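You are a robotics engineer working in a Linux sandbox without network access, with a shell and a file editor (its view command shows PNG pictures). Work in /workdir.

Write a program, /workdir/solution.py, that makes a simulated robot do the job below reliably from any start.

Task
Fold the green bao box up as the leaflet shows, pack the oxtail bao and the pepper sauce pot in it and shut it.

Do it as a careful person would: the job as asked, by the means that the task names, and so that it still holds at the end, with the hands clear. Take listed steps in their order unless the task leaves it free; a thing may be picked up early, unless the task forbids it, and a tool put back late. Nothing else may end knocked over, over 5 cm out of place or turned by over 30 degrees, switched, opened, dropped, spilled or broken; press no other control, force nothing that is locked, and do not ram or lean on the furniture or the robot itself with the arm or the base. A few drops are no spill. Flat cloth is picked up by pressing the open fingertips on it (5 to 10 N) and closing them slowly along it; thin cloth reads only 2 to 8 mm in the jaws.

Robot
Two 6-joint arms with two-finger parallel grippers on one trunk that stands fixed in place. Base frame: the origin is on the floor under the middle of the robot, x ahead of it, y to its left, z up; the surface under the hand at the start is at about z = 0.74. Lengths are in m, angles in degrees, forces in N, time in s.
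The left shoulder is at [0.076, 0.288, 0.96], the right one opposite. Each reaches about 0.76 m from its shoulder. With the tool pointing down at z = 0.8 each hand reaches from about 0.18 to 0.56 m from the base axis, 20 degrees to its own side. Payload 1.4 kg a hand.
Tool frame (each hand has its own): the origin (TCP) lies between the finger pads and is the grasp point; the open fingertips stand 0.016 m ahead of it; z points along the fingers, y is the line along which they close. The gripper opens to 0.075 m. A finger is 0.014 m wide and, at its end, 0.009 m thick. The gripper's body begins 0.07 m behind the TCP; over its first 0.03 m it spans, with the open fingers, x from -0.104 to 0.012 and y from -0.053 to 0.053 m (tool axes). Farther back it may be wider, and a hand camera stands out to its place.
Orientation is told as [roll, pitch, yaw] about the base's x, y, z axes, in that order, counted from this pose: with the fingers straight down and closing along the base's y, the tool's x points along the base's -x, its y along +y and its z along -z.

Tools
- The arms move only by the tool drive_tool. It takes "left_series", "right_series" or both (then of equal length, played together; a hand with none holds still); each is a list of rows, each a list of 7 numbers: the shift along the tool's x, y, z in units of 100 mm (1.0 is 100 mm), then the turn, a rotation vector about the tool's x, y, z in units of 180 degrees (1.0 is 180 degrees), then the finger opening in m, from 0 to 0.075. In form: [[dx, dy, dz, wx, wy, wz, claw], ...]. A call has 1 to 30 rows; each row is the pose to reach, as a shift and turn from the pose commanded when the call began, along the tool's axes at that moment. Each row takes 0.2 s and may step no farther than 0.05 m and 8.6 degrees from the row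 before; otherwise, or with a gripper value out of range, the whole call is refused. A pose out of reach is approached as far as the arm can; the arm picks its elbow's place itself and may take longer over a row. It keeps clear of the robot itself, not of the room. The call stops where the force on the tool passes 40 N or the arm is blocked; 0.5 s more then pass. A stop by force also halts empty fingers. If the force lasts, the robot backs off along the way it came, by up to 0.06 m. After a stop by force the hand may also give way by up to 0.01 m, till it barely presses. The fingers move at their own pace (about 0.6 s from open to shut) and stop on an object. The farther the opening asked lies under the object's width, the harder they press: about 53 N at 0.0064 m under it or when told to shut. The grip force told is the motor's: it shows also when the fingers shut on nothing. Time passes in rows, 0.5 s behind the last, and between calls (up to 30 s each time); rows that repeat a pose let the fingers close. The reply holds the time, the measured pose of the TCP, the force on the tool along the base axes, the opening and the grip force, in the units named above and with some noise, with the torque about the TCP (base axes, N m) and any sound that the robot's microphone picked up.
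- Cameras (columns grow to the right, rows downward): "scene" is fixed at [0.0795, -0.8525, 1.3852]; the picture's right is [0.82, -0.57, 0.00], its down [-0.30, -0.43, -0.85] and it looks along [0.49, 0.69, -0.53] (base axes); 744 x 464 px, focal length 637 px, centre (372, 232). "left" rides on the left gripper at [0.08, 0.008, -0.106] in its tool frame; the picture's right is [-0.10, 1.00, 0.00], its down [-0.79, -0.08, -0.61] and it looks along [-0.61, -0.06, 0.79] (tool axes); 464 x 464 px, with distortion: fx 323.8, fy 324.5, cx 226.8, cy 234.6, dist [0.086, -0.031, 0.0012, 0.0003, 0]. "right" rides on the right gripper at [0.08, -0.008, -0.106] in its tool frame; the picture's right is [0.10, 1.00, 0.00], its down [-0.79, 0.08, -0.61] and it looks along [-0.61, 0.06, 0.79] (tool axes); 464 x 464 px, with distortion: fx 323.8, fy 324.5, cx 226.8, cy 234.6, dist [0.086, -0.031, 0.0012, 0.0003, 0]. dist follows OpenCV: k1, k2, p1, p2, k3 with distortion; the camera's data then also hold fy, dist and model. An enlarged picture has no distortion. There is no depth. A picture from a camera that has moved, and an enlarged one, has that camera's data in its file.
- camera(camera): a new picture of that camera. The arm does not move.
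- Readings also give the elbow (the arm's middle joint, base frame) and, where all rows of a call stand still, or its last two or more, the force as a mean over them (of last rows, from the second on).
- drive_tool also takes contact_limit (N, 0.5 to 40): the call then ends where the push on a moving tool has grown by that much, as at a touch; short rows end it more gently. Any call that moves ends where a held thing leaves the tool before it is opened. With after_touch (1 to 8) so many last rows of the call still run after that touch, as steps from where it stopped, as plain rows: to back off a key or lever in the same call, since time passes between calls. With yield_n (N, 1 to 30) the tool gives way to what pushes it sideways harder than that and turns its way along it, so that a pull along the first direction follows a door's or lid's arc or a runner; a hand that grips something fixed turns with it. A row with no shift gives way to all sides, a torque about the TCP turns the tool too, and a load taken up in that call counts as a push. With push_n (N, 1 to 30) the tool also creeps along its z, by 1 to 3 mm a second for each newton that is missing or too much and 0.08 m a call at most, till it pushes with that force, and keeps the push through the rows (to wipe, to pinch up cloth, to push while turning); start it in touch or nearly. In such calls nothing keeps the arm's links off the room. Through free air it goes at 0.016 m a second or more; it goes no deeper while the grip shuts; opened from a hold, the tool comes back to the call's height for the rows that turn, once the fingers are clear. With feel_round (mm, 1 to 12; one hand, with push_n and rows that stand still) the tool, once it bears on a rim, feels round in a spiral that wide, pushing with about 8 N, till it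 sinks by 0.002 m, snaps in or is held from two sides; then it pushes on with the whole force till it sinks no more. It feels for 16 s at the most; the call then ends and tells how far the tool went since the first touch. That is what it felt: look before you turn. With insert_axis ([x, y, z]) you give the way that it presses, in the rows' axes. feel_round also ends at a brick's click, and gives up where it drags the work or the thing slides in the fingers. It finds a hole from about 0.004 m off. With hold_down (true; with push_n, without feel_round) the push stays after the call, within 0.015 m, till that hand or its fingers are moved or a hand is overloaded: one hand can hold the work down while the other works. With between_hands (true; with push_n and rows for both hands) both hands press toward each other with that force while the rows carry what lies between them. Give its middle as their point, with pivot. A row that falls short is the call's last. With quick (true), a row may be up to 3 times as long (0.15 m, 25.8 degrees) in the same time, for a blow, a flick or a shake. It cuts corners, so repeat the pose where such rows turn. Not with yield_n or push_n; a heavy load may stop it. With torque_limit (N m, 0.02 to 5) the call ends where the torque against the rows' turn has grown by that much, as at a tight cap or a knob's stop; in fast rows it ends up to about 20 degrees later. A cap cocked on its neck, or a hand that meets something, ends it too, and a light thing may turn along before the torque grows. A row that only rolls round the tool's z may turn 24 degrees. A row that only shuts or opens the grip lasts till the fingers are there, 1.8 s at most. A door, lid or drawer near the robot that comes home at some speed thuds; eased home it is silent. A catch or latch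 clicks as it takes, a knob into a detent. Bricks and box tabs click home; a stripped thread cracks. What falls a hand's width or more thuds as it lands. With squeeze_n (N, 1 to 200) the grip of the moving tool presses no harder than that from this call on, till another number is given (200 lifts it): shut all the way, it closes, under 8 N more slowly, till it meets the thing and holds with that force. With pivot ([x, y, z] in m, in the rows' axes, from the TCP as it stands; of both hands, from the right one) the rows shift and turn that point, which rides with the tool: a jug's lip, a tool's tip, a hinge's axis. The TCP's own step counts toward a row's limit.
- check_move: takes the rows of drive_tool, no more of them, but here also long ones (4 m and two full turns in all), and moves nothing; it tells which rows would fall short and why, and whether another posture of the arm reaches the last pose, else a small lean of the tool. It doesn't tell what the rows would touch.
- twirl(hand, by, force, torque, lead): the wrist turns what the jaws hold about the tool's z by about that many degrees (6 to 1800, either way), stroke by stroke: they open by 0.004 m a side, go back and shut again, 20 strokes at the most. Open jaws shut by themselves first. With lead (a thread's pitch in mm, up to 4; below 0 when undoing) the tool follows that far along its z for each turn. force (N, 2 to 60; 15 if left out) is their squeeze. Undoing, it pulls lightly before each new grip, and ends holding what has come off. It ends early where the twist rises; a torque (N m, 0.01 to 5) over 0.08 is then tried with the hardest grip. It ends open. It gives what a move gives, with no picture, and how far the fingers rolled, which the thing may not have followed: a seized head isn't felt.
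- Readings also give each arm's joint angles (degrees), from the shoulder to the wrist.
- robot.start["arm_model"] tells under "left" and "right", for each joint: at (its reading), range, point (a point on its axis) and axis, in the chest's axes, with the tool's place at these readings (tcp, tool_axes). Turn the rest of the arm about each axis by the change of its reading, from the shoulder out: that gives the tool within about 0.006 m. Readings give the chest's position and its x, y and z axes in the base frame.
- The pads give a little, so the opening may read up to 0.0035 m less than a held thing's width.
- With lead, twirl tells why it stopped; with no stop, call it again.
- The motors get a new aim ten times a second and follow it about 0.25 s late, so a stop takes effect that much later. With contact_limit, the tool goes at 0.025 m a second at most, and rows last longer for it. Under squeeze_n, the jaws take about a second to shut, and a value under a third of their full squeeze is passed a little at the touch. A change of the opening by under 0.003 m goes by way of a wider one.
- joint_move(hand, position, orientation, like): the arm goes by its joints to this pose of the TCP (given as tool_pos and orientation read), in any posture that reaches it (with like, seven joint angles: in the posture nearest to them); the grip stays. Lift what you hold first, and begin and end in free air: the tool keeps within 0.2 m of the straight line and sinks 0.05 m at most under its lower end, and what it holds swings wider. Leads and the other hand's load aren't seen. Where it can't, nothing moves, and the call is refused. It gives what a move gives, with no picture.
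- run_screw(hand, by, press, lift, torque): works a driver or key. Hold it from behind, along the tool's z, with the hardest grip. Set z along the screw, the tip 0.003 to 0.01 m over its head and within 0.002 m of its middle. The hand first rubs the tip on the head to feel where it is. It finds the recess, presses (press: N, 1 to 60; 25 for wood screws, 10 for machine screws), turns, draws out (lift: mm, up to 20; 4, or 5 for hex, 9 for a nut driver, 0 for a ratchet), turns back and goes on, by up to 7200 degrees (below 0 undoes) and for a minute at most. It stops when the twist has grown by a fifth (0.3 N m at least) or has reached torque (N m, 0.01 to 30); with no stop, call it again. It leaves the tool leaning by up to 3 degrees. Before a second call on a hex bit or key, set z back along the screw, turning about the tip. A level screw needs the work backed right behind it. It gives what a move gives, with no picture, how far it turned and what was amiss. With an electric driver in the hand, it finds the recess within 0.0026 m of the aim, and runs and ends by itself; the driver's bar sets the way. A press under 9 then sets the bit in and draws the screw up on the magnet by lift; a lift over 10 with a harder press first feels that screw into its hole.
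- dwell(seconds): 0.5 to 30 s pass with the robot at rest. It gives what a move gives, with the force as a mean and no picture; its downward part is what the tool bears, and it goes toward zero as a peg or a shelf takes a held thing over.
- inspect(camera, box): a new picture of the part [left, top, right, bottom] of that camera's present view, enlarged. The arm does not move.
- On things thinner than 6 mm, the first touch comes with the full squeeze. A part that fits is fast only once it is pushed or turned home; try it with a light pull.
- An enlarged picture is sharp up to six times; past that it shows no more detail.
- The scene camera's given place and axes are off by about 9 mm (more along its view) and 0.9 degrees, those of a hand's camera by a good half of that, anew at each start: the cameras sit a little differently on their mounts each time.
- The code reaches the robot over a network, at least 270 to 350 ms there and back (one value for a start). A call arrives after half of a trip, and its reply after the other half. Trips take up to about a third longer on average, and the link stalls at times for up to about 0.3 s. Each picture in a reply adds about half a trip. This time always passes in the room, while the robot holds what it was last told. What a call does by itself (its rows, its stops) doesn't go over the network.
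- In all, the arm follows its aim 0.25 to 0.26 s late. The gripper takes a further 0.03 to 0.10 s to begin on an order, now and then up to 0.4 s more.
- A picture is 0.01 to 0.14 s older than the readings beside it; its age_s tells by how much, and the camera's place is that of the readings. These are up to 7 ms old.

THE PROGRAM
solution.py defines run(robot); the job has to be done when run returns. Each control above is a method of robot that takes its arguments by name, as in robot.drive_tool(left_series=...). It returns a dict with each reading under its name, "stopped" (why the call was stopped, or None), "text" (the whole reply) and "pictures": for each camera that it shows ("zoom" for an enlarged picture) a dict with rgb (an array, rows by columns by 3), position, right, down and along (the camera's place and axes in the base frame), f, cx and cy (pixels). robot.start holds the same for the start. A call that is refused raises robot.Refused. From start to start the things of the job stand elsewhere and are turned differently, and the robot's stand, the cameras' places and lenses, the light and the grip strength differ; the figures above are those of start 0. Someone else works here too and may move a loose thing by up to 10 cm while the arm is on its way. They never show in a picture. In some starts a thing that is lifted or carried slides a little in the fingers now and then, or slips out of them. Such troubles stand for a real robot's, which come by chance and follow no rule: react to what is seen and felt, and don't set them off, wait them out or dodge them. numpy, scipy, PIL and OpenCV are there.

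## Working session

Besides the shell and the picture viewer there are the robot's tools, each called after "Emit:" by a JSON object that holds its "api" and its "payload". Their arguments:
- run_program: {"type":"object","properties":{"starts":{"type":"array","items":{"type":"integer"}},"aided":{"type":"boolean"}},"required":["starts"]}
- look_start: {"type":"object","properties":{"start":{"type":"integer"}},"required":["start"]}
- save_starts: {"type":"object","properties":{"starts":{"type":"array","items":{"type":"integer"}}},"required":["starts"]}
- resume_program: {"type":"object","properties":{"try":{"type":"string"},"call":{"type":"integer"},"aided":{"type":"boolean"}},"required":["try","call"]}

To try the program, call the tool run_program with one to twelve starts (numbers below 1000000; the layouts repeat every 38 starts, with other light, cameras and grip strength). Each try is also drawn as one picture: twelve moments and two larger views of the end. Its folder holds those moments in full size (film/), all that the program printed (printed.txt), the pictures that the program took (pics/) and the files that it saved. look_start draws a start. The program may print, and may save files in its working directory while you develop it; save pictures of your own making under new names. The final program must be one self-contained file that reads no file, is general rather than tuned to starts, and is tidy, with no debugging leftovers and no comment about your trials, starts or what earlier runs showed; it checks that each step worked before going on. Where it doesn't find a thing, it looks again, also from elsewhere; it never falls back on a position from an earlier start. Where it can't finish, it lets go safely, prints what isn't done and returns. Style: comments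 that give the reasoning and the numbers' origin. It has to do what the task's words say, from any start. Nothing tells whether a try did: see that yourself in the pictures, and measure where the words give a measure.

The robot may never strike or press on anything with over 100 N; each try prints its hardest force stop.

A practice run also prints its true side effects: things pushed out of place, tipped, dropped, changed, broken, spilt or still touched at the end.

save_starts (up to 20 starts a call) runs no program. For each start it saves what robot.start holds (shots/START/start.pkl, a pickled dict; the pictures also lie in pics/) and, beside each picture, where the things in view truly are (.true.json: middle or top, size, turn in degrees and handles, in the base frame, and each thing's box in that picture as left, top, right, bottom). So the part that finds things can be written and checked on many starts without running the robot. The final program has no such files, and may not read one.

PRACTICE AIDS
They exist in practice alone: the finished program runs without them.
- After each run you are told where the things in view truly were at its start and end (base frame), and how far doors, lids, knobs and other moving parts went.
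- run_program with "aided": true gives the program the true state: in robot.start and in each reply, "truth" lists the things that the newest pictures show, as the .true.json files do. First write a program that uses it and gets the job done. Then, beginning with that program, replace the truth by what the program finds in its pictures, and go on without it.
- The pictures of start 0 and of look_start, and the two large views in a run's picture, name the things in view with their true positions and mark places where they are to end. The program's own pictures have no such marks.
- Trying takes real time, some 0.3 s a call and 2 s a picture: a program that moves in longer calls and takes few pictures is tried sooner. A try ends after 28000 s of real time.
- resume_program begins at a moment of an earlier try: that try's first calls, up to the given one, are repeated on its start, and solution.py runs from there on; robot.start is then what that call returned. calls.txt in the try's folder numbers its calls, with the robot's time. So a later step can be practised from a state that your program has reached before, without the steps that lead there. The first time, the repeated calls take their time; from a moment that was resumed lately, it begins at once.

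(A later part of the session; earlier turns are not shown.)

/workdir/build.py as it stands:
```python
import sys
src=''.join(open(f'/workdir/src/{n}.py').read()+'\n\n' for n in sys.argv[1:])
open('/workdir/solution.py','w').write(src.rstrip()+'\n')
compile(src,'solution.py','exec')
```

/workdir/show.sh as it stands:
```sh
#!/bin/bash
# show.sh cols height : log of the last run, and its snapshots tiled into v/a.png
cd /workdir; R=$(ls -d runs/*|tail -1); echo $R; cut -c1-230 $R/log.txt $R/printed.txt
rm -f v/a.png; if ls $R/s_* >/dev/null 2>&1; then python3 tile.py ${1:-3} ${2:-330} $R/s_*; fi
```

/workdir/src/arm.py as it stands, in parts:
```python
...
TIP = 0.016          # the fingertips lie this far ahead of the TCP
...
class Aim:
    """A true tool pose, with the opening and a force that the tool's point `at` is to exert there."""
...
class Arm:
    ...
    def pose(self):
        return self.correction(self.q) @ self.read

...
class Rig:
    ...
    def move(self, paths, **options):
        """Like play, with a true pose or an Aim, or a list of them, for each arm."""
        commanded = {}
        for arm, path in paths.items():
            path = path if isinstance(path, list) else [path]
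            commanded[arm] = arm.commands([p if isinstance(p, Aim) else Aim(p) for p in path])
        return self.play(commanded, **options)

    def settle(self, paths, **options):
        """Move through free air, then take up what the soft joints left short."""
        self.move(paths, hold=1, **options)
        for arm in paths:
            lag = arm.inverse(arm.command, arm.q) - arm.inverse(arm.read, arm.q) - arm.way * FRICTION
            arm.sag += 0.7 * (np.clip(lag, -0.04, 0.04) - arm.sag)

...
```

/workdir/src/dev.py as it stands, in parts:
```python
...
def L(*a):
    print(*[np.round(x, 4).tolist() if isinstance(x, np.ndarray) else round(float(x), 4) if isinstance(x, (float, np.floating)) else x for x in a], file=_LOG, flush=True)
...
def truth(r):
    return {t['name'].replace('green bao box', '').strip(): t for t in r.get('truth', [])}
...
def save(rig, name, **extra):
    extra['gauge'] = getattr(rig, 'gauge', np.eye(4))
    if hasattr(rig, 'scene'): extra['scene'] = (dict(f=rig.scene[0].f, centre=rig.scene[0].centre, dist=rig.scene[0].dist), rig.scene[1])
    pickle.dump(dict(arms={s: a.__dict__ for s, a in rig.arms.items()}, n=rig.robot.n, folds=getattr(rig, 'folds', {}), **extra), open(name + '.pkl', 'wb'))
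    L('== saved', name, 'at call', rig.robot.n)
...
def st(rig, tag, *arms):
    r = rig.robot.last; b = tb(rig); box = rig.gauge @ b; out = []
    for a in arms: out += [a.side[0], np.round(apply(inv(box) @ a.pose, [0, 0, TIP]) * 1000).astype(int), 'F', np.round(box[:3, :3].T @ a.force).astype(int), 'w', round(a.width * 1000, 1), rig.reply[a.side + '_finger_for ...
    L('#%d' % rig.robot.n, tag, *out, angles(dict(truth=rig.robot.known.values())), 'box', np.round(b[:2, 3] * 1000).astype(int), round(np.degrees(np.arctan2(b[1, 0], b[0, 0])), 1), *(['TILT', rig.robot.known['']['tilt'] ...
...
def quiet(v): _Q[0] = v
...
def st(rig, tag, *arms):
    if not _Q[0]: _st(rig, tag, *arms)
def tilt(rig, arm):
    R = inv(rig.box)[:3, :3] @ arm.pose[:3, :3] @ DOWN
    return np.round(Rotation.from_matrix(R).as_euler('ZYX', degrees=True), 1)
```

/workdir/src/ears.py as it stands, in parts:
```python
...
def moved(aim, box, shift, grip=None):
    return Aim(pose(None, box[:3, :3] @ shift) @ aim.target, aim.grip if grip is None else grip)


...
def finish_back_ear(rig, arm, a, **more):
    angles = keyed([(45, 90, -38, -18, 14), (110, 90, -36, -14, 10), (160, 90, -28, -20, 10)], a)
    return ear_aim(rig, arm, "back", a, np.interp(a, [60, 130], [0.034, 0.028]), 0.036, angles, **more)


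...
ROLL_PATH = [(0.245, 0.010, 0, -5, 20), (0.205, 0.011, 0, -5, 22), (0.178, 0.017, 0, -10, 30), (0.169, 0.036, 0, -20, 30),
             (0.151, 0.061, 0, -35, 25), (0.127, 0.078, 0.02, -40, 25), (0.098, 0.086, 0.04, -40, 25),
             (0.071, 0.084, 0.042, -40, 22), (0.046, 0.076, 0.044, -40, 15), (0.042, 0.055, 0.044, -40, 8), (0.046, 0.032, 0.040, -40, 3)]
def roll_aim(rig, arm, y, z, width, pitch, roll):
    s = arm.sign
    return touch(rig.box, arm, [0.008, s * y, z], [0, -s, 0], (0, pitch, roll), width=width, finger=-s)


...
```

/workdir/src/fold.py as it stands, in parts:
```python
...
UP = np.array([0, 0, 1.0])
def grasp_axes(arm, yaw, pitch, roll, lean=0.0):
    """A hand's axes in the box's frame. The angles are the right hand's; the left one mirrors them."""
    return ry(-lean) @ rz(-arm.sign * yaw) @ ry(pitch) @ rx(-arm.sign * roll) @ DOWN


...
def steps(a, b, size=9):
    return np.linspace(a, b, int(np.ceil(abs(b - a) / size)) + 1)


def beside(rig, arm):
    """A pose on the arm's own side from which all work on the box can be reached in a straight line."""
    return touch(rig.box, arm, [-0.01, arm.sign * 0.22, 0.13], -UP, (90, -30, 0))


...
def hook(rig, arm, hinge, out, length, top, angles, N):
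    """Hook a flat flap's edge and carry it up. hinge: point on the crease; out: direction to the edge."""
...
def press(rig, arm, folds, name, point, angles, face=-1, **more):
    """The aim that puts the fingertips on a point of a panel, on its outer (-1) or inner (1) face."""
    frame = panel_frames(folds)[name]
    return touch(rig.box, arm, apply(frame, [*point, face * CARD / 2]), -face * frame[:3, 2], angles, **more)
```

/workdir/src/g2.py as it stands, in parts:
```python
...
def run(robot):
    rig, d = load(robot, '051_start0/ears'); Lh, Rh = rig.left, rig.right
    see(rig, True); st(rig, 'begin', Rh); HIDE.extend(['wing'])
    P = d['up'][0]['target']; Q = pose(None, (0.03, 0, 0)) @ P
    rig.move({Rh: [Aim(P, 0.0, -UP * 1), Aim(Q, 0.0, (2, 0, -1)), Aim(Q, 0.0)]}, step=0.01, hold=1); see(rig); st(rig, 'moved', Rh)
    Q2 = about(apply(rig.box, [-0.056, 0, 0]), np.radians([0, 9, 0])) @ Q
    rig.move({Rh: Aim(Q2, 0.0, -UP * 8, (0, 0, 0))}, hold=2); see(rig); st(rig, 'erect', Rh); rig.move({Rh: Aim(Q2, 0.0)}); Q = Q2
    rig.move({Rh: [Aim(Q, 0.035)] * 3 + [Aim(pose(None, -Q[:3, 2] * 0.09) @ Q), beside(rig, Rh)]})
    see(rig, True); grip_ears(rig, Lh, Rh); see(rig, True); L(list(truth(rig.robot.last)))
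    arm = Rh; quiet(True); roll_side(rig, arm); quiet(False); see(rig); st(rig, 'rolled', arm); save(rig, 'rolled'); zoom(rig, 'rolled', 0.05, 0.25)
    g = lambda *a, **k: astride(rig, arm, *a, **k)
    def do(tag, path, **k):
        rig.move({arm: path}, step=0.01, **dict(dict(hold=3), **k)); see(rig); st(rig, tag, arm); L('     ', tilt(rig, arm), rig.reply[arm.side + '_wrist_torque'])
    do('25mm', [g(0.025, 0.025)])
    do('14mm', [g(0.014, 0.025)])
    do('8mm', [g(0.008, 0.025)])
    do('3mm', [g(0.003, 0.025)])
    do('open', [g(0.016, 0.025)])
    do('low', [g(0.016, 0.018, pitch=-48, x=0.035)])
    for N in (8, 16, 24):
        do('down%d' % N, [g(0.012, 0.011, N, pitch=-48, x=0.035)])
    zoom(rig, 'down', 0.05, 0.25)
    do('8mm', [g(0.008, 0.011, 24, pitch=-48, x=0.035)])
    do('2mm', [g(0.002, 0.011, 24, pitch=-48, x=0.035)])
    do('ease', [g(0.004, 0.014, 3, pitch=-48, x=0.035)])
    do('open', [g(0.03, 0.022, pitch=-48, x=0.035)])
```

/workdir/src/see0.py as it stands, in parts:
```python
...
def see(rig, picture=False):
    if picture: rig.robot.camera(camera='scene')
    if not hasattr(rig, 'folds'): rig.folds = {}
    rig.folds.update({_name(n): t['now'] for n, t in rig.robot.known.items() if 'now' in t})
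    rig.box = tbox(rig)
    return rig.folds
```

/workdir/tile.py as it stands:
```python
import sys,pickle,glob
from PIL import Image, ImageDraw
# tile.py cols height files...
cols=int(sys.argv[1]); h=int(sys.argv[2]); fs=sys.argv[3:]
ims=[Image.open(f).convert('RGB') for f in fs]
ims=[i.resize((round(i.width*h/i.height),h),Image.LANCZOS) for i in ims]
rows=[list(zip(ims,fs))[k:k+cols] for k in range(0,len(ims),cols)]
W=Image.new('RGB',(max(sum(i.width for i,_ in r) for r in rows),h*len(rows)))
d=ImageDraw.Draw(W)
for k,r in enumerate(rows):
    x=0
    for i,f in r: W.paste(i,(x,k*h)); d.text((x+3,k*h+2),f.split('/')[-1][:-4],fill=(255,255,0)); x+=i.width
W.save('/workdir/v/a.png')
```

Emit:
{"api": "resume_program", "payload": {"try": "051_start0", "call": 236, "aided": true}}

```text
start 0: the program ran to its end; ended at 625 s after 38 calls; force stops 0; side effects: bao box left front ear is still touched; bao box right back ear is still touched; bao box left back ear is still touched; picture: runs/059_start0/film.png
truly, at the start (base frame, m): green bao box middle [0.37, -0.074, 0.741], turned -84.0 degrees; oxtail bao middle [0.436, 0.278, 0.761], turned 51.0 degrees; green bao box inside top [0.374, -0.074, 0.742], turned -84.0 degrees; pepper sauce pot middle [0.504, -0.331, 0.756], turned -177.0 degrees; green bao box left wall top middle [0.354, 0.085, 0.741], turned to 0.0 degrees (shut 90.0, open 0.0); green bao box left outer wall middle [0.358, 0.049, 0.741], turned to -0.0 degrees (shut 90.0, open 0.0); green bao box left inner wall middle [0.351, 0.12, 0.741], turned to 0.0 degrees (shut 90.0, open 0.0); green bao box left front ear middle [0.272, 0.029, 0.741], turned to -0.0 degrees (shut 90.0, open 0.0); green bao box left back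 ear middle [0.446, 0.047, 0.741], turned to 0.0 degrees (shut 90.0, open 0.0); green bao box right wall top middle [0.387, -0.234, 0.741], turned to 0.0 degrees (shut 90.0, open 0.0); green bao box right inner wall middle [0.39, -0.269, 0.741], turned to 0.0 degrees (shut 90.0, open 0.0); green bao box right outer wall middle [0.383, -0.198, 0.741], turned to -0.0 degrees (shut 90.0, open 0.0); green bao box right front ear middle [0.294, -0.196, 0.741], turned to -0.0 degrees (shut 90.0, open 0.0); green bao box front wall middle [0.282, -0.083, 0.741], turned to 0.0 degrees (shut 90.0, open 0.0); green bao box right back ear middle [0.469, -0.178, 0.741], turned to 0.0 degrees (shut 90.0, open 0.0); green bao box back wall middle [0.46, -0.065, 0.741], turned to -0.0 degrees (shut 90.0, open 0.0)
truly, at the end (base frame, m): green bao box middle [0.403, -0.005, 0.741], turned -89.0 degrees; green bao box inside top [0.407, -0.005, 0.742], turned -89.0 degrees; pepper sauce pot middle [0.362, -0.425, 0.756], turned -177.0 degrees; green bao box right back ear middle [0.439, -0.096, 0.775], turned to 83.0 degrees (shut 90.0, open 0.0); green bao box left back ear middle [0.436, 0.084, 0.775], turned to 89.9 degrees (shut 90.0, open 0.0); green bao box left front ear middle [0.368, 0.083, 0.774], turned to 89.9 degrees (shut 90.0, open 0.0); green bao box right inner wall middle [0.405, -0.126, 0.746], turned to 48.9 degrees (shut 90.0, open 0.0); green bao box right outer wall middle [0.405, -0.129, 0.743], turned to 3.4 degrees (shut 90.0, open 0.0); green bao box left outer wall middle [0.4, 0.12, 0.741], turned to 0.5 degrees (shut 90.0, open 0.0); green bao box right front ear middle [0.371, -0.092, 0.774], turned to 94.8 degrees (shut 90.0, open 0.0); green bao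 box right wall top middle [0.406, -0.161, 0.747], turned to 132.3 degrees (shut 90.0, open 0.0); green bao box left wall top middle [0.4, 0.155, 0.742], turned to -0.1 degrees (shut 90.0, open 0.0); green bao box back wall middle [0.462, -0.004, 0.774], turned to 83.8 degrees (shut 90.0, open 0.0); green bao box left lid wing middle [0.468, 0.104, 0.863], turned to 2.8 degrees (shut 90.0, open 0.0); green bao box front wall middle [0.345, -0.006, 0.774], turned to 86.6 degrees (shut 90.0, open 0.0); green bao box left inner wall middle [0.399, 0.191, 0.742], turned to 0.1 degrees (shut 90.0, open 0.0)
truly, parts that move: green bao box left wall top turns from 90 (shut) to 0 (open) degrees: 0 at the start, -0.1 to 0 on the way, -0.1 at the end; green bao box left outer wall turns from 90 (shut) to 0 (open) degrees: -0 at the start, -0 to 2.3 on the way, 0.5 at the end; green bao box left inner wall turns from 90 (shut) to 0 (open) degrees: 0 at the start, 0 to 0.2 on the way, 0.1 at the end; green bao box left front ear turns from 90 (shut) to 0 (open) degrees: -0 at the start, -0 to 93.8 on the way, 89.9 at the end; green bao box left back ear turns from 90 (shut) to 0 (open) degrees: 0 at the start, 0 to 90.5 on the way, 89.9 at the end; green bao box right wall top turns from 90 (shut) to 0 (open) degrees: 0 at the start, 0 to 136.8 on the way, 132.3 at the end; green bao box right inner wall turns from 90 (shut) to 0 (open) degrees: 0 at the start, 0 to 52.6 on the way, 48.9 at the end; green bao box right outer wall turns from 90 (shut) to 0 (open) degrees: -0 at the start, -1.6 to 6.3 on the way, 3.4 at the end
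```

```bash
cd /workdir; ./show.sh 2 450
```

```text
runs/059_start0
resume left off by [0.0004, 0.3455]
resume right off by [0.0014, 0.4178]
#237 begin r [-63, -58, 38] F [0, -1, 18] w 1.3 53.1 bw=85 fw=84 lfe=89 llw=3 rbe=72 rfe=88 box [378, -9] 0.0
#238 moved r [-62, -55, 42] F [0, 0, -1] w 1.3 52.9 bw=83 fw=83 lfe=89 rbe=72 rfe=88 box [408, -7] 1.4
#239 erect r [-55, -57, 40] F [-2, 0, 8] w 1.3 53.4 bw=82 fw=92 lfe=89 rbe=72 rfe=88 box [406, -7] 1.1
#244 astride l [12, 90, 27] F [-2, 2, 2] w 59.7 0.1 bw=82 fw=85 lbe=82 lfe=89 rbe=72 rfe=88 box [405, -6] 1.4
#245 12 l [11, 89, 27] F [-1, 0, 0] w 12.5 0.1 bw=82 fw=85 lbe=84 lfe=89 rbe=72 rfe=88 box [405, -6] 1.4
#246 nudged r [79, -84, 101] F [0, 0, 0] w 0.1 41.3 bw=83 fw=85 lbe=89 lfe=94 low=2 rbe=72 rfe=88 box [395, -2] -3.3 TILT 2
#247 shut l [15, 88, 27] F [-2, 2, 1] w 1.4 52.8 bw=84 fw=86 lbe=90 lfe=90 l=5 rbe=72 rfe=88 box [400, -5] 1.0 TILT 1
#248 off r [1, -215, 134] F [4, -1, 1] w 0.1 41.2 bw=84 fw=86 lbe=90 lfe=90 rbe=72 rfe=88 box [400, -5] 0.8 TILT 1
#249 gripped l [15, 90, 23] F [-6, 2, 23] w 1.4 53.3 bw=84 fw=86 lbe=90 lfe=90 rbe=72 rfe=88 box [399, -6] 0.8
['', 'oxtail bao', 'inside', 'pepper sauce pot', 'left back ear', 'left front ear', 'left outer wall', 'back wall', 'left lid wing', 'front wall', 'left inner wall', 'right lid wing', 'lid', 'right inner wall', 'right wall top', '
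#258 rolled r [12, -74, 33] F [-1, -1, 1] w 40.2 0.2 bw=84 fw=86 lbe=90 lfe=90 rbe=91 rfe=91 riw=43 row=6 rwt=116 box [400, -6] 0.6
== saved rolled at call 258
#260 25mm r [12, -76, 28] F [-1, -1, 1] w 25.1 0.4 bw=84 fw=86 lbe=90 lfe=90 rbe=92 rfe=92 riw=42 row=3 rwt=124 box [400, -6] 0.6
      [-0.0, -41.0, 0.3] [-0.02, -0.03, 0.02]
#261 14mm r [12, -81, 27] F [2, 2, 0] w 14.0 0.1 bw=84 fw=86 lbe=90 lfe=90 rbe=94 rfe=95 riw=39 row=4 rwt=126 box [400, -6] 0.6
      [-0.2, -41.1, 0.6] [-0.03, -0.06, -0.03]
#262 8mm r [11, -84, 27] F [1, 2, -1] w 8.0 0.0 bw=84 fw=86 lbe=90 lfe=90 rbe=94 rfe=95 riw=38 row=3 rwt=127 box [400, -6] 0.6
      [-0.4, -40.3, 0.7] [-0.01, -0.01, -0.01]
#263 3mm r [11, -88, 27] F [0, 1, 1] w 3.0 0.1 bw=84 fw=87 lbe=90 lfe=90 rbe=91 rfe=92 riw=42 rwt=123 box [400, -5] 0.7
      [0.2, -40.6, 0.1] [-0.03, 0.03, 0.01]
#264 open r [12, -79, 28] F [-1, -1, 1] w 15.9 0.0 bw=84 fw=87 lbe=90 lfe=90 rbe=92 rfe=92 riw=40 row=2 rwt=124 box [400, -5] 0.4
      [0.2, -40.3, 1.1] [0.05, -0.03, 0.03]
#265 low r [33, -81, 17] F [-1, 0, 2] w 15.9 0.1 bw=84 fw=87 lbe=90 lfe=90 rbe=99 rfe=99 riw=41 row=4 rwt=134 box [401, -5] 1.0
      [-0.5, -47.7, 0.7] [0.0, 0.06, -0.04]
#266 down8 r [33, -90, 8] F [-2, 0, 8] w 12.1 0.1 bw=84 fw=87 lbe=90 lfe=90 rbe=85 rfe=96 riw=45 rwt=136 box [401, -5] 1.0
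      [1.6, -47.9, -2.2] [-0.1, -0.01, -0.01]
#267 down16 r [31, -90, 7] F [-3, 1, 14] w 12.1 0.1 bw=84 fw=87 lbe=90 lfe=90 rbe=85 rfe=96 riw=45 rwt=136 box [401, -5] 1.0
      [1.6, -47.6, -2.2] [-0.14, 0.23, -0.06]
#268 down24 r [30, -91, 5] F [-3, 0, 20] w 12.2 0.0 bw=84 fw=87 lbe=90 lfe=90 rbe=85 rfe=96 riw=44 rwt=137 box [401, -5] 1.0
      [2.0, -47.3, -2.8] [-0.12, 0.34, -0.03]
#270 8mm r [31, -93, 5] F [-2, 1, 20] w 6.7 3.5 bw=84 fw=87 lbe=90 lfe=90 rbe=86 rfe=92 riw=51 rwt=131 box [401, -5] 1.0
      [2.1, -47.5, -3.4] [-0.16, 0.38, -0.11]
   #271 drive_tool stopped in row 3 (right hand): the held thing left the tool; the commanded pose is now the measured one {'stopped in row 3 (right hand)': 'the held thing left the tool; the commanded pose is now the measured one
#272 2mm r [30, -92, 5] F [0, 1, 18] w 2.6 2.9 bw=84 fw=87 lbe=90 lfe=90 rbe=90 rfe=91 riw=53 rwt=129 box [403, -5] 1.3
      [0.1, -47.5, -0.7] [-0.08, 0.49, -0.05]
#273 ease r [33, -88, 10] F [-1, 0, 1] w 4.2 0.1 bw=84 fw=87 lbe=90 lfe=90 rbe=90 rfe=91 riw=53 rwt=129 box [403, -5] 1.3
      [0.7, -46.7, -0.8] [0.01, -0.07, -0.05]
#274 open r [28, -80, 14] F [0, -1, -2] w 30.2 0.0 bw=84 fw=87 lbe=90 lfe=90 rbe=83 rfe=95 riw=49 row=3 rwt=132 box [403, -5] 1.0
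      [2.1, -45.7, -1.8] [0.0, -0.06, -0.02]
```

```bash
cd /workdir
cat > src/sides.py <<'E'
def astride(rig, arm, w, z=0.032, down=0, y=0.092, pitch=-40, x=0.008, at=(0.0, 0, -0.078)):
    R = grasp_axes(arm, 0, pitch, 0)
    return Aim(rig.box @ pose(R, np.array([x, arm.sign * (y - max(w, 0.007) / 2), z]) - R[:, 2] * TIP), w, -UP * down, at)


def grip_ears(rig, arm, other, force=15):
    R = grasp_axes(arm, 0, -37, 0)
    f = lambda x, z, w, N=0: Aim(rig.box @ pose(R, np.array([x, arm.sign * 0.0886, z]) - R[:, 2] * TIP), w, -UP * N, (0.007, 0, TIP))
    n = lambda a, y=0.088, p=0: press(rig, other, {"back": a}, "lid", (0.156, other.sign * y), (-6, 0, 68), push=(-p, 0, 0))
    rig.settle({arm: [f(-0.03, 0.12, 0.06), f(-0.005, 0.08, 0.06)], other: [n(80, 0.19), n(50, 0.17)]}, squeeze_n=200)
    rig.move({arm: [f(0.012, 0.025, 0.06), f(0.012, 0.015, 0.014)]}, step=0.015, hold=2); st(rig, 'astride', arm)
    rig.move({arm: [f(0.012, 0.003, 0.014), f(0.012, 0.005, 0.014, force)]}, step=0.01, hold=1); st(rig, 'down', arm)
    rig.move({other: [n(50)] + [n(a, p=1) for a in steps(50, 94)]}, hold=1); st(rig, 'nudged', other)
    rig.move({arm: f(0.012, 0.005, 0.0, force)}, hold=3); st(rig, 'shut', arm)
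    rig.move({other: [n(72), n(72, 0.18), beside(rig, other)]}); st(rig, 'off', other)
    return [f(0.012, 0.006, 0.0)] + [f(0.012, 0.008, 0.04)] * 3 + [f(-0.01, 0.09, 0.04)]


def roll_side(rig, arm):
    s = arm.sign
    hook(rig, arm, np.array([0.0, s * 0.160, 0]), (0, s, 0), 0.0674, 75, (0, -5, -6), 4)
    aims = [roll_aim(rig, arm, *k) for k in ROLL_PATH]
    rig.settle({arm: aims[0]})
    for k, aim in enumerate(aims[1:]):
        rig.move({arm: aim}, step=0.012); st(rig, 'roll %d' % k, arm)
E
python3 - <<'E'
s=open('/workdir/src/g2.py').read()
s=s.replace("quiet(True); roll_side(rig, arm); quiet(False);","HIDE.append('left'); roll_side(rig, arm);")
s=s.replace("; L('     ', tilt(rig, arm), rig.reply[arm.side + '_wrist_torque'])","")
s=s.replace("; L(list(truth(rig.robot.last)))","; save(rig, 'held')")
open('/workdir/src/g2.py','w').write(s)
E
python3 build.py base model vision0 arm calib dev see0 fold move walls ears sides g2
```

```text
(no output)
```

Emit:
{"api": "resume_program", "payload": {"try": "051_start0", "call": 236, "aided": true}}

```text
start 0: the program ran to its end; ended at 612 s after 37 calls; force stops 1, the hardest at 40 N; side effects: bao box left front ear is still touched; bao box right back ear is still touched; bao box left back ear is still touched; picture: runs/060_start0/film.png
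truly, at the start (base frame, m): green bao box middle [0.37, -0.074, 0.741], turned -84.0 degrees; oxtail bao middle [0.436, 0.278, 0.761], turned 51.0 degrees; green bao box inside top [0.374, -0.074, 0.742], turned -84.0 degrees; pepper sauce pot middle [0.504, -0.331, 0.756], turned -177.0 degrees; green bao box left wall top middle [0.354, 0.085, 0.741], turned to 0.0 degrees (shut 90.0, open 0.0); green bao box left outer wall middle [0.358, 0.049, 0.741], turned to -0.0 degrees (shut 90.0, open 0.0); green bao box left inner wall middle [0.351, 0.12, 0.741], turned to 0.0 degrees (shut 90.0, open 0.0); green bao box left front ear middle [0.272, 0.029, 0.741], turned to -0.0 degrees (shut 90.0, open 0.0); green bao box left back ear middle [0.446, 0.047, 0.741], turned to 0.0 degrees (shut 90.0, open 0.0); green bao box right wall top middle [0.387, -0.234, 0.741], turned to 0.0 degrees (shut 90.0, open 0.0); green bao box right inner wall middle [0.39, -0.269, 0.741], turned to 0.0 degrees (shut 90.0, open 0.0); green bao box right outer wall middle [0.383, -0.198, 0.741], turned to -0.0 degrees (shut 90.0, open 0.0); green bao box right front ear middle [0.294, -0.196, 0.741], turned to -0.0 degrees (shut 90.0, open 0.0); green bao box front wall middle [0.282, -0.083, 0.741], turned to 0.0 degrees (shut 90.0, open 0.0); green bao box right back ear middle [0.469, -0.178, 0.741], turned to 0.0 degrees (shut 90.0, open 0.0); green bao box back wall middle [0.46, -0.065, 0.741], turned to -0.0 degrees (shut 90.0, open 0.0)
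truly, at the end (base frame, m): green bao box middle [0.427, 0.006, 0.742], turned -83.0 degrees; oxtail bao middle [0.418, 0.5, 0.761], turned 50.0 degrees; green bao box inside top [0.431, 0.007, 0.743], turned -83.0 degrees; pepper sauce pot middle [0.362, -0.425, 0.756], turned -177.0 degrees; green bao box left back ear middle [0.446, 0.098, 0.774], turned to 90.2 degrees (shut 90.0, open 0.0); green bao box right back ear middle [0.475, -0.093, 0.774], turned to 49.7 degrees (shut 90.0, open 0.0); green bao box left front ear middle [0.382, 0.09, 0.776], turned to 90.1 degrees (shut 90.0, open 0.0); green bao box left outer wall middle [0.412, 0.13, 0.742], turned to -0.1 degrees (shut 90.0, open 0.0); green bao box right front ear middle [0.404, -0.086, 0.775], turned to 88.1 degrees (shut 90.0, open 0.0); green bao box right outer wall middle [0.442, -0.117, 0.742], turned to 0.2 degrees (shut 90.0, open 0.0); green bao box left wall top middle [0.408, 0.165, 0.742], turned to -0.1 degrees (shut 90.0, open 0.0); green bao box right wall top middle [0.447, -0.153, 0.742], turned to 7.2 degrees (shut 90.0, open 0.0); green bao box right lid wing middle [0.491, -0.095, 0.865], turned to -0.3 degrees (shut 90.0, open 0.0); green bao box back wall middle [0.481, 0.013, 0.776], turned to 91.6 degrees (shut 90.0, open 0.0); green bao box right inner wall middle [0.449, -0.176, 0.768], turned to 43.1 degrees (shut 90.0, open 0.0); green bao box front wall middle [0.368, -0.001, 0.774], turned to 85.2 degrees (shut 90.0, open 0.0)
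truly, parts that move: green bao box left wall top turns from 90 (shut) to 0 (open) degrees: 0 at the start, -0.1 to 0 on the way, -0.1 at the end; green bao box left outer wall turns from 90 (shut) to 0 (open) degrees: -0 at the start, -0.1 to 0.5 on the way, -0.1 at the end; green bao box left inner wall turns from 90 (shut) to 0 (open) degrees: 0 at the start, 0 to 0.1 on the way, 0.1 at the end; green bao box left front ear turns from 90 (shut) to 0 (open) degrees: -0 at the start, -0 to 90.8 on the way, 90.1 at the end; green bao box left back ear turns from 90 (shut) to 0 (open) degrees: 0 at the start, 0 to 91.7 on the way, 90.2 at the end; green bao box right wall top turns from 90 (shut) to 0 (open) degrees: 0 at the start, 0 to 23.2 on the way, 7.2 at the end; green bao box right inner wall turns from 90 (shut) to 0 (open) degrees: 0 at the start, 0 to 84.1 on the way, 43.1 at the end; green bao box right outer wall turns from 90 (shut) to 0 (open) degrees: -0 at the start, -0.3 to 0.8 on the way, 0.2 at the end
```

```bash
cd /workdir; ./show.sh 2 450
```

```text
runs/060_start0
resume left off by [0.0004, 0.3455]
resume right off by [0.0014, 0.4178]
#237 begin r [-63, -58, 38] F [0, -1, 18] w 1.3 53.1 bw=85 fw=84 lfe=89 llw=3 rbe=72 rfe=88 box [378, -9] 0.0
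#238 moved r [-62, -55, 42] F [0, 0, -1] w 1.3 52.9 bw=83 fw=83 lfe=89 rbe=72 rfe=88 box [408, -7] 1.4
#239 erect r [-55, -56, 40] F [-2, 0, 8] w 1.3 53.4 bw=82 fw=92 lfe=89 rbe=72 rfe=88 box [406, -7] 1.4
#244 astride l [12, 89, 14] F [0, 0, 1] w 14.3 0.0 bw=82 fw=85 lbe=84 lfe=89 rbe=72 rfe=88 box [406, -6] 1.4
#245 down l [8, 89, 4] F [-1, 1, 16] w 14.3 0.0 bw=82 fw=85 lbe=84 lfe=89 rbe=72 rfe=88 box [407, -6] 1.1
#246 nudged r [58, -86, 102] F [-3, 1, 0] w 0.1 41.2 bw=92 fw=85 lbe=84 lfe=89 l=3 rbe=72 rfe=88 box [407, -6] 1.2
#247 shut l [8, 90, 4] F [-2, 2, 17] w 1.1 53.4 bw=92 fw=85 lbe=90 lfe=90 l=2 rbe=72 rfe=88 box [406, -6] 0.6
#248 off r [-5, -214, 132] F [3, -1, 0] w 0.1 41.3 bw=92 fw=85 lbe=90 lfe=90 rbe=72 rfe=88 box [406, -6] 0.6
== saved held at call 249
#253 caught r [2, -232, 15] F [2, -3, -1] w 0.1 41.1 bw=92 fw=85 rbe=72 rfe=88 riw=6 rwt=6 box [406, -6] 0.8
#254 carried r [1, -195, 64] F [-1, -7, 0] w 0.1 40.7 bw=92 fw=85 rbe=72 rfe=88 riw=44 rwt=21 box [407, -6] 1.2
#255 let go r [0, -236, 66] F [1, 0, 0] w 0.1 40.9 bw=92 fw=85 rbe=72 rfe=88 riw=18 rwt=5 box [407, -6] 1.2
#257 roll 0 r [3, -220, 4] F [-2, -2, 2] w 0.1 40.9 bw=92 fw=85 rbe=72 rfe=88 riw=22 rwt=8 box [407, -6] 1.2
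#258 roll 1 r [6, -205, 17] F [3, -7, 5] w 0.1 41.2 bw=92 fw=85 rbe=72 rfe=88 riw=36 rwt=8 box [407, -6] 1.2
#259 roll 2 r [11, -184, 36] F [-1, -2, 2] w 0.1 40.8 bw=92 fw=85 rbe=72 rfe=88 riw=51 rwt=19 box [407, -6] 1.2
#260 roll 3 r [7, -165, 55] F [4, 0, -2] w 0.1 41.1 bw=92 fw=85 rbe=72 rfe=88 riw=70 rwt=23 box [407, -6] 1.2
#261 roll 4 r [9, -147, 70] F [1, -1, -1] w 20.2 0.6 bw=92 fw=85 rbe=72 rfe=88 riw=77 rwt=18 box [407, -6] 1.2
#262 roll 5 r [12, -128, 75] F [-2, -2, 0] w 40.0 0.2 bw=92 fw=85 rbe=72 rfe=88 riw=84 rwt=20 box [407, -6] 1.2
#263 roll 6 r [13, -99, 74] F [-1, 0, 1] w 42.1 0.1 bw=92 fw=85 rbe=72 rfe=88 riw=44 rwt=7 box [407, -6] 1.2
#264 roll 7 r [11, -76, 69] F [-1, -1, 1] w 43.8 0.1 bw=92 fw=85 rbe=72 rfe=88 riw=44 rwt=7 box [407, -6] 1.2
#265 roll 8 r [11, -73, 57] F [-3, -3, 4] w 43.8 0.0 bw=92 fw=85 rbe=73 rfe=88 riw=44 rwt=7 box [407, -6] 1.2
#266 roll 9 r [14, -74, 52] F [-7, -2, 13] w 40.2 0.4 bw=92 fw=85 rbe=75 rfe=88 riw=44 rwt=7 box [408, -5] 1.9
#266 rolled r [14, -74, 52] F [-7, -2, 13] w 40.2 0.4 bw=92 fw=85 rbe=75 rfe=88 riw=44 rwt=7 box [408, -5] 1.9
== saved rolled at call 266
#268 25mm r [15, -77, 50] F [-10, -2, 15] w 25.2 0.7 bw=92 fw=85 rbe=81 rfe=88 riw=44 rwt=7 box [410, -4] 2.9
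#269 14mm r [13, -80, 51] F [-10, 1, 18] w 14.4 0.5 bw=92 fw=85 rbe=85 rfe=88 riw=44 rwt=7 box [412, -3] 3.9
#270 8mm r [13, -81, 51] F [-12, 0, 19] w 8.3 0.2 bw=92 fw=85 rbe=87 rfe=88 riw=44 rwt=7 box [413, -2] 4.5
#271 3mm r [13, -81, 51] F [-12, -1, 19] w 3.7 0.5 bw=92 fw=85 rbe=89 rfe=88 riw=44 rwt=7 box [414, -2] 5.1
#272 open r [13, -78, 51] F [-12, -2, 18] w 15.7 0.4 bw=92 fw=85 rbe=86 rfe=88 riw=44 rwt=7 box [415, -1] 5.4
   #273 drive_tool stopped in row 5 (right hand): the force on the tool passed its limit at 40 N (the readings are from after the stop); the commanded pose is now the measured one {'stops so far': '1, the hardest at 40 N', 'stoppe
FAILURE a move was stopped: stopped in row 5 (right hand): the force on the tool passed its limit at 40 N (the readings are from after the stop); the commanded pose is now the measured one
```

```bash
cd /workdir
python3 - <<'E'
s=open('/workdir/src/sides.py').read()
s=s.replace("other: [n(80, 0.19), n(50, 0.17)]}","}")
s=s.replace("    rig.move({other: [n(50)] + [n(a, p=1) for a in steps(50, 94)]}","""    see(rig); sg = other.sign; e = lambda a, **k: finish_back_ear(rig, other, a, **k)
    rig.settle({other: [moved(e(25), rig.box, [-0.02, sg * 0.06, 0.03]), moved(e(25), rig.box, [0, sg * 0.02, 0])]})
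    rig.move({other: [e(x, push=0.5) for x in steps(25, 168, 12)]}, hold=3); st(rig, 'ear', other)
    rig.move({other: [e(x) for x in steps(168, 70, 15)] + [moved(e(70), rig.box, [-0.01, sg * 0.05, 0.02]), beside(rig, other)]}); st(rig, 'eased', other)
    rig.settle({other: [n(80, 0.19), n(50, 0.17)]})
    rig.move({other: [n(50)] + [n(a, p=1) for a in steps(50, 92)]}""")
open('/workdir/src/sides.py','w').write(s)
E
python3 build.py base model vision0 arm calib dev see0 fold move walls ears sides g2
```

```text
(no output)
```

Emit:
{"api": "resume_program", "payload": {"try": "051_start0", "call": 236, "aided": true}}

```text
start 0: the program ran to its end; ended at 643 s after 49 calls; force stops 0; side effects: bao box is still touched; bao box left front ear is still touched; bao box right dust is still touched; bao box left back ear is still touched; bao box left side is still touched; picture: runs/061_start0/film.png
truly, at the start (base frame, m): green bao box middle [0.37, -0.074, 0.741], turned -84.0 degrees; oxtail bao middle [0.436, 0.278, 0.761], turned 51.0 degrees; green bao box inside top [0.374, -0.074, 0.742], turned -84.0 degrees; pepper sauce pot middle [0.504, -0.331, 0.756], turned -177.0 degrees; green bao box left wall top middle [0.354, 0.085, 0.741], turned to 0.0 degrees (shut 90.0, open 0.0); green bao box left outer wall middle [0.358, 0.049, 0.741], turned to -0.0 degrees (shut 90.0, open 0.0); green bao box left inner wall middle [0.351, 0.12, 0.741], turned to 0.0 degrees (shut 90.0, open 0.0); green bao box left front ear middle [0.272, 0.029, 0.741], turned to -0.0 degrees (shut 90.0, open 0.0); green bao box left back ear middle [0.446, 0.047, 0.741], turned to 0.0 degrees (shut 90.0, open 0.0); green bao box right wall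 top middle [0.387, -0.234, 0.741], turned to 0.0 degrees (shut 90.0, open 0.0); green bao box right inner wall middle [0.39, -0.269, 0.741], turned to 0.0 degrees (shut 90.0, open 0.0); green bao box right outer wall middle [0.383, -0.198, 0.741], turned to -0.0 degrees (shut 90.0, open 0.0); green bao box right front ear middle [0.294, -0.196, 0.741], turned to -0.0 degrees (shut 90.0, open 0.0); green bao box front wall middle [0.282, -0.083, 0.741], turned to 0.0 degrees (shut 90.0, open 0.0); green bao box right back ear middle [0.469, -0.178, 0.741], turned to 0.0 degrees (shut 90.0, open 0.0); green bao box back wall middle [0.46, -0.065, 0.741], turned to -0.0 degrees (shut 90.0, open 0.0)
truly, at the end (base frame, m): green bao box middle [0.411, -0.004, 0.741], turned -87.0 degrees; oxtail bao middle [0.418, 0.5, 0.761], turned 50.0 degrees; green bao box inside top [0.415, -0.004, 0.742], turned -87.0 degrees; pepper sauce pot middle [0.362, -0.425, 0.756], turned -177.0 degrees; green bao box right back ear middle [0.447, -0.091, 0.772], turned to 87.8 degrees (shut 90.0, open 0.0); green bao box left back ear middle [0.436, 0.086, 0.772], turned to 90.7 degrees (shut 90.0, open 0.0); green bao box left outer wall middle [0.404, 0.121, 0.741], turned to 0.3 degrees (shut 90.0, open 0.0); green bao box left front ear middle [0.371, 0.082, 0.776], turned to 90.3 degrees (shut 90.0, open 0.0); green bao box right outer wall middle [0.419, -0.128, 0.745], turned to 5.7 degrees (shut 90.0, open 0.0); green bao box right front ear middle [0.381, -0.095, 0.776], turned to 88.1 degrees (shut 90.0, open 0.0); green bao box left wall top middle [0.402, 0.156, 0.741], turned to -0.1 degrees (shut 90.0, open 0.0); green bao box right inner wall middle [0.421, -0.159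, 0.782], turned to 86.8 degrees (shut 90.0, open 0.0); green bao box right wall top middle [0.421, -0.163, 0.749], turned to 9.0 degrees (shut 90.0, open 0.0); green bao box back wall middle [0.466, 0.0, 0.775], turned to 91.7 degrees (shut 90.0, open 0.0); green bao box left inner wall middle [0.399, 0.191, 0.741], turned to 0.1 degrees (shut 90.0, open 0.0); green bao box front wall middle [0.351, -0.007, 0.774], turned to 82.7 degrees (shut 90.0, open 0.0)
truly, parts that move: green bao box left wall top turns from 90 (shut) to 0 (open) degrees: 0 at the start, -0.1 to 0 on the way, -0.1 at the end; green bao box left outer wall turns from 90 (shut) to 0 (open) degrees: -0 at the start, -0 to 0.4 on the way, 0.3 at the end; green bao box left inner wall turns from 90 (shut) to 0 (open) degrees: 0 at the start, 0 to 0.1 on the way, 0.1 at the end; green bao box left front ear turns from 90 (shut) to 0 (open) degrees: -0 at the start, -0 to 90.3 on the way, 90.3 at the end; green bao box left back ear turns from 90 (shut) to 0 (open) degrees: 0 at the start, 0 to 90.7 on the way, 90.7 at the end; green bao box right wall top turns from 90 (shut) to 0 (open) degrees: 0 at the start, 0 to 23.4 on the way, 9 at the end; green bao box right inner wall turns from 90 (shut) to 0 (open) degrees: 0 at the start, 0 to 147.2 on the way, 86.8 at the end; green bao box right outer wall turns from 90 (shut) to 0 (open) degrees: -0 at the start, -0.3 to 25.5 on the way, 5.7 at the end
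```

```bash
cd /workdir; ./show.sh 2 450
```

```text
runs/061_start0
resume left off by [0.0004, 0.3455]
resume right off by [0.0014, 0.4178]
#237 begin r [-63, -58, 38] F [0, -1, 18] w 1.3 53.1 bw=85 fw=84 lfe=89 llw=3 rbe=72 rfe=88 box [378, -9] 0.0
#238 moved r [-62, -54, 43] F [1, 0, -1] w 1.3 52.9 bw=83 fw=82 lfe=89 rbe=72 rfe=88 box [409, -7] 1.4 TILT 1
#239 erect r [-55, -56, 40] F [-1, 0, 7] w 1.3 53.4 bw=82 fw=92 lfe=89 rbe=72 rfe=88 box [407, -7] 1.4
#244 astride l [12, 89, 14] F [0, 0, 1] w 14.6 0.0 bw=82 fw=85 lbe=84 lfe=89 rbe=72 rfe=88 box [406, -6] 1.7
#245 down l [9, 89, 4] F [0, 0, 16] w 14.5 0.1 bw=81 fw=85 lbe=83 lfe=89 rbe=72 rfe=88 box [406, -7] 1.4
#247 ear r [46, -56, 25] F [-1, -2, 1] w 0.1 40.5 bw=73 fw=85 lbe=83 lfe=89 rbe=163 rfe=88 box [406, -7] 1.3
#248 eased r [-12, -213, 133] F [-4, 1, -1] w 0.1 40.4 bw=60 fw=82 lbe=82 lfe=89 rbe=163 rfe=69 box [406, -7] 1.3
#250 nudged r [59, -87, 99] F [1, 0, -1] w 0.1 41.0 bw=92 fw=82 lbe=83 lfe=89 rbe=88 rfe=69 box [407, -7] 1.6
#251 shut l [9, 90, 4] F [-3, 1, 17] w 1.3 53.4 bw=92 fw=83 lbe=90 lfe=90 rbe=88 rfe=69 box [406, -7] 1.2
#252 off r [-9, -214, 133] F [2, -1, 0] w 0.1 41.0 bw=92 fw=83 lbe=90 lfe=90 rbe=88 rfe=69 box [406, -7] 1.1
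== saved held at call 253
#257 caught r [2, -233, 14] F [0, -4, 0] w 0.1 40.7 bw=92 fw=83 rbe=88 rfe=69 riw=3 row=3 rwt=3 box [406, -7] 1.2
#258 carried r [0, -194, 64] F [-1, -6, 0] w 0.1 41.3 bw=92 fw=83 rbe=88 rfe=69 riw=45 rwt=21 box [407, -7] 1.4
#259 let go r [3, -235, 67] F [3, 1, 0] w 0.1 40.6 bw=92 fw=83 rbe=88 rfe=69 riw=18 rwt=5 box [407, -7] 1.2
#261 roll 0 r [7, -219, 6] F [-1, -2, 1] w 0.1 41.7 bw=92 fw=83 rbe=88 rfe=69 riw=22 rwt=8 box [407, -7] 1.2
#262 roll 1 r [8, -204, 18] F [2, -8, 5] w 0.1 40.9 bw=92 fw=83 rbe=88 rfe=69 riw=37 rwt=8 box [407, -7] 1.2
#263 roll 2 r [12, -184, 36] F [2, -5, 4] w 0.1 40.8 bw=92 fw=83 rbe=88 rfe=69 riw=52 rwt=17 box [407, -7] 1.3
#264 roll 3 r [12, -164, 58] F [3, -2, -1] w 0.1 40.6 bw=92 fw=83 rbe=88 rfe=69 riw=57 row=16 rwt=21 box [407, -7] 1.3
#265 roll 4 r [13, -151, 69] F [1, -2, -1] w 20.1 0.0 bw=92 fw=83 rbe=88 rfe=70 riw=70 row=25 rwt=23 box [407, -7] 1.2
#266 roll 5 r [12, -138, 70] F [-2, -2, 0] w 40.0 0.1 bw=92 fw=83 rbe=88 rfe=70 riw=88 row=26 rwt=22 box [407, -7] 1.6
#267 roll 6 r [16, -101, 76] F [-1, 0, 0] w 42.1 0.1 bw=92 fw=83 rbe=88 rfe=70 riw=93 row=20 rwt=20 box [407, -7] 1.3
#268 roll 7 r [18, -100, 71] F [-1, -7, 2] w 44.1 2.6 bw=92 fw=83 rbe=88 rfe=70 riw=97 row=14 rwt=19 box [409, -6] 2.2
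#269 roll 8 r [22, -105, 63] F [-3, -8, 4] w 44.2 3.1 bw=92 fw=83 rbe=88 rfe=70 riw=98 row=10 rwt=19 box [410, -5] 3.1
#270 roll 9 r [8, -101, 35] F [-5, -6, 4] w 40.4 2.2 bw=92 fw=83 rbe=87 rfe=74 riw=127 row=5 rwt=20 box [411, -4] 3.5
#270 rolled r [8, -101, 35] F [-5, -6, 4] w 40.4 2.2 bw=92 fw=83 rbe=87 rfe=74 riw=127 row=5 rwt=20 box [411, -4] 3.5
== saved rolled at call 270
#272 25mm r [11, -89, 29] F [-4, -3, 3] w 25.2 0.8 bw=92 fw=83 rbe=87 rfe=82 riw=143 row=8 rwt=18 box [411, -4] 3.5
#273 14mm r [11, -89, 28] F [-1, 0, 2] w 14.6 0.5 bw=92 fw=83 rbe=87 rfe=83 riw=146 row=9 rwt=18 box [411, -4] 3.5
#274 8mm r [11, -91, 27] F [-1, 1, 3] w 9.3 0.9 bw=92 fw=83 rbe=87 rfe=85 riw=147 row=8 rwt=17 box [411, -4] 3.5
#275 3mm r [11, -91, 27] F [-2, 0, 2] w 2.5 1.6 bw=92 fw=83 rbe=88 rfe=88 riw=147 row=8 rwt=16 box [411, -4] 3.4
#276 open r [9, -85, 28] F [-3, -2, 2] w 15.1 0.1 bw=92 fw=83 rbe=88 rfe=88 riw=147 row=6 rwt=16 box [411, -4] 3.4
#277 low r [42, -81, 33] F [-5, -1, 7] w 15.1 0.2 bw=92 fw=83 rbe=99 rfe=88 riw=87 row=6 rwt=9 box [411, -4] 3.8
#278 down8 r [32, -92, 9] F [-2, -1, 10] w 11.6 1.0 bw=92 fw=83 rbe=88 rfe=88 riw=87 row=6 rwt=9 box [411, -4] 3.5
#279 down16 r [30, -92, 6] F [-4, -2, 18] w 11.5 0.0 bw=92 fw=83 rbe=88 rfe=88 riw=87 row=5 rwt=9 box [411, -4] 3.5
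#280 down24 r [29, -94, 4] F [-3, -1, 23] w 11.5 0.0 bw=92 fw=83 rbe=88 rfe=88 riw=87 row=4 rwt=9 box [411, -4] 3.5
#282 8mm r [30, -94, 4] F [-2, 0, 21] w 7.2 0.0 bw=92 fw=83 rbe=88 rfe=88 riw=87 row=5 rwt=9 box [411, -4] 3.5
#283 2mm r [29, -92, 4] F [-3, -1, 22] w 2.6 5.0 bw=92 fw=83 rbe=89 rfe=90 riw=87 row=6 rwt=9 box [411, -4] 3.5
#284 ease r [32, -89, 10] F [-2, 0, 3] w 4.2 0.1 bw=92 fw=83 rbe=89 rfe=90 riw=87 row=6 rwt=9 box [411, -4] 3.5
#285 open r [30, -80, 16] F [-1, -1, -2] w 29.7 0.1 bw=92 fw=83 rbe=88 rfe=88 riw=87 row=6 rwt=9 box [411, -4] 3.5
```

```bash
cd /workdir
cat > src/sides.py <<'E'
def astride(rig, arm, w, z=0.032, down=0, y=0.092, pitch=-40, x=0.008, at=(0.0, 0, -0.078)):
    R = grasp_axes(arm, 0, pitch, 0)
    return Aim(rig.box @ pose(R, np.array([x, arm.sign * (y - max(w, 0.007) / 2), z]) - R[:, 2] * TIP), w, -UP * down, at)


def over_ears(rig, arm, x, z, w, N=0):
    R = grasp_axes(arm, 0, -37, 0)
    return Aim(rig.box @ pose(R, np.array([x, arm.sign * 0.0886, z]) - R[:, 2] * TIP), w, -UP * N, (0.007, 0, TIP))


def stand_on_ears(rig, arm, force=15):
    f = lambda *a: over_ears(rig, arm, *a)
    rig.settle({arm: [f(-0.03, 0.12, 0.06), f(-0.005, 0.08, 0.06)]}, squeeze_n=200)
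    rig.move({arm: [f(0.012, 0.025, 0.06), f(0.012, 0.015, 0.014)]}, step=0.015, hold=2); st(rig, 'astride', arm)
    rig.move({arm: [f(0.012, 0.003, 0.014), f(0.012, 0.005, 0.014, force)]}, step=0.01, hold=1); st(rig, 'down', arm)


def nudge_front(rig, arm):
    f = lambda a, y=0.06: press(rig, arm, {"front": a}, "front", (-0.056 - 0.052, arm.sign * y), (90, -20, -12))
    rig.settle({arm: [moved(f(55), rig.box, [0, 0, 0.07]), f(55)]})
    rig.move({arm: [f(a) for a in steps(55, 97)]}, hold=1); st(rig, 'front nudged', arm)
    rig.move({arm: [f(65), moved(f(65), rig.box, [0, 0, 0.07]), beside(rig, arm)]})


def lock_ears(rig, arm, other, force=15):
    n = lambda a, y=0.088, p=0: press(rig, other, {"back": a}, "lid", (0.156, other.sign * y), (-6, 0, 68), push=(-p, 0, 0))
    rig.settle({other: [n(80, 0.19), n(50, 0.17)]})
    rig.move({other: [n(50)] + [n(a, p=1) for a in steps(50, 92)]}, hold=1); st(rig, 'nudged', other)
    rig.move({arm: over_ears(rig, arm, 0.012, 0.005, 0.0, force)}, hold=3); st(rig, 'shut', arm)
    rig.move({other: [n(72), n(72, 0.18), beside(rig, other)]}); st(rig, 'off', other)


def raise_side(rig, arm):
    s = arm.sign
    hook(rig, arm, np.array([0.0, s * 0.160, 0]), (0, s, 0), 0.0674, 75, (0, -5, -6), 4)
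    aims = [roll_aim(rig, arm, *k) for k in ROLL_PATH]
    rig.settle({arm: aims[0]})
    rig.move({arm: aims[1:7] + [roll_aim(rig, arm, 0.088, 0.075, 0.04, -40, 25)]}, step=0.012, hold=1); st(rig, 'raised', arm)
    rig.move({arm: [aims[5], roll_aim(rig, arm, 0.19, 0.07, 0.02, -35, 25), beside(rig, arm)]}); st(rig, 'left', arm)


def roll_side(rig, arm):
    aims = [roll_aim(rig, arm, *k) for k in ROLL_PATH]
    rig.settle({arm: [roll_aim(rig, arm, 0.19, 0.06, 0.02, -35, 25)]})
    for k, aim in enumerate(aims[4:]):
        rig.move({arm: aim}, step=0.012); st(rig, 'roll %d' % k, arm)
E
python3 - <<'E'
s=open('/workdir/src/g2.py').read()
s=s.replace("grip_ears(rig, Lh, Rh);","stand_on_ears(rig, Lh); see(rig, True); raise_side(rig, Rh); see(rig, True); nudge_front(rig, Rh); lock_ears(rig, Lh, Rh);")
open('/workdir/src/g2.py','w').write(s)
E
python3 build.py base model vision0 arm calib dev see0 fold move walls ears sides g2
```

```text
(no output)
```

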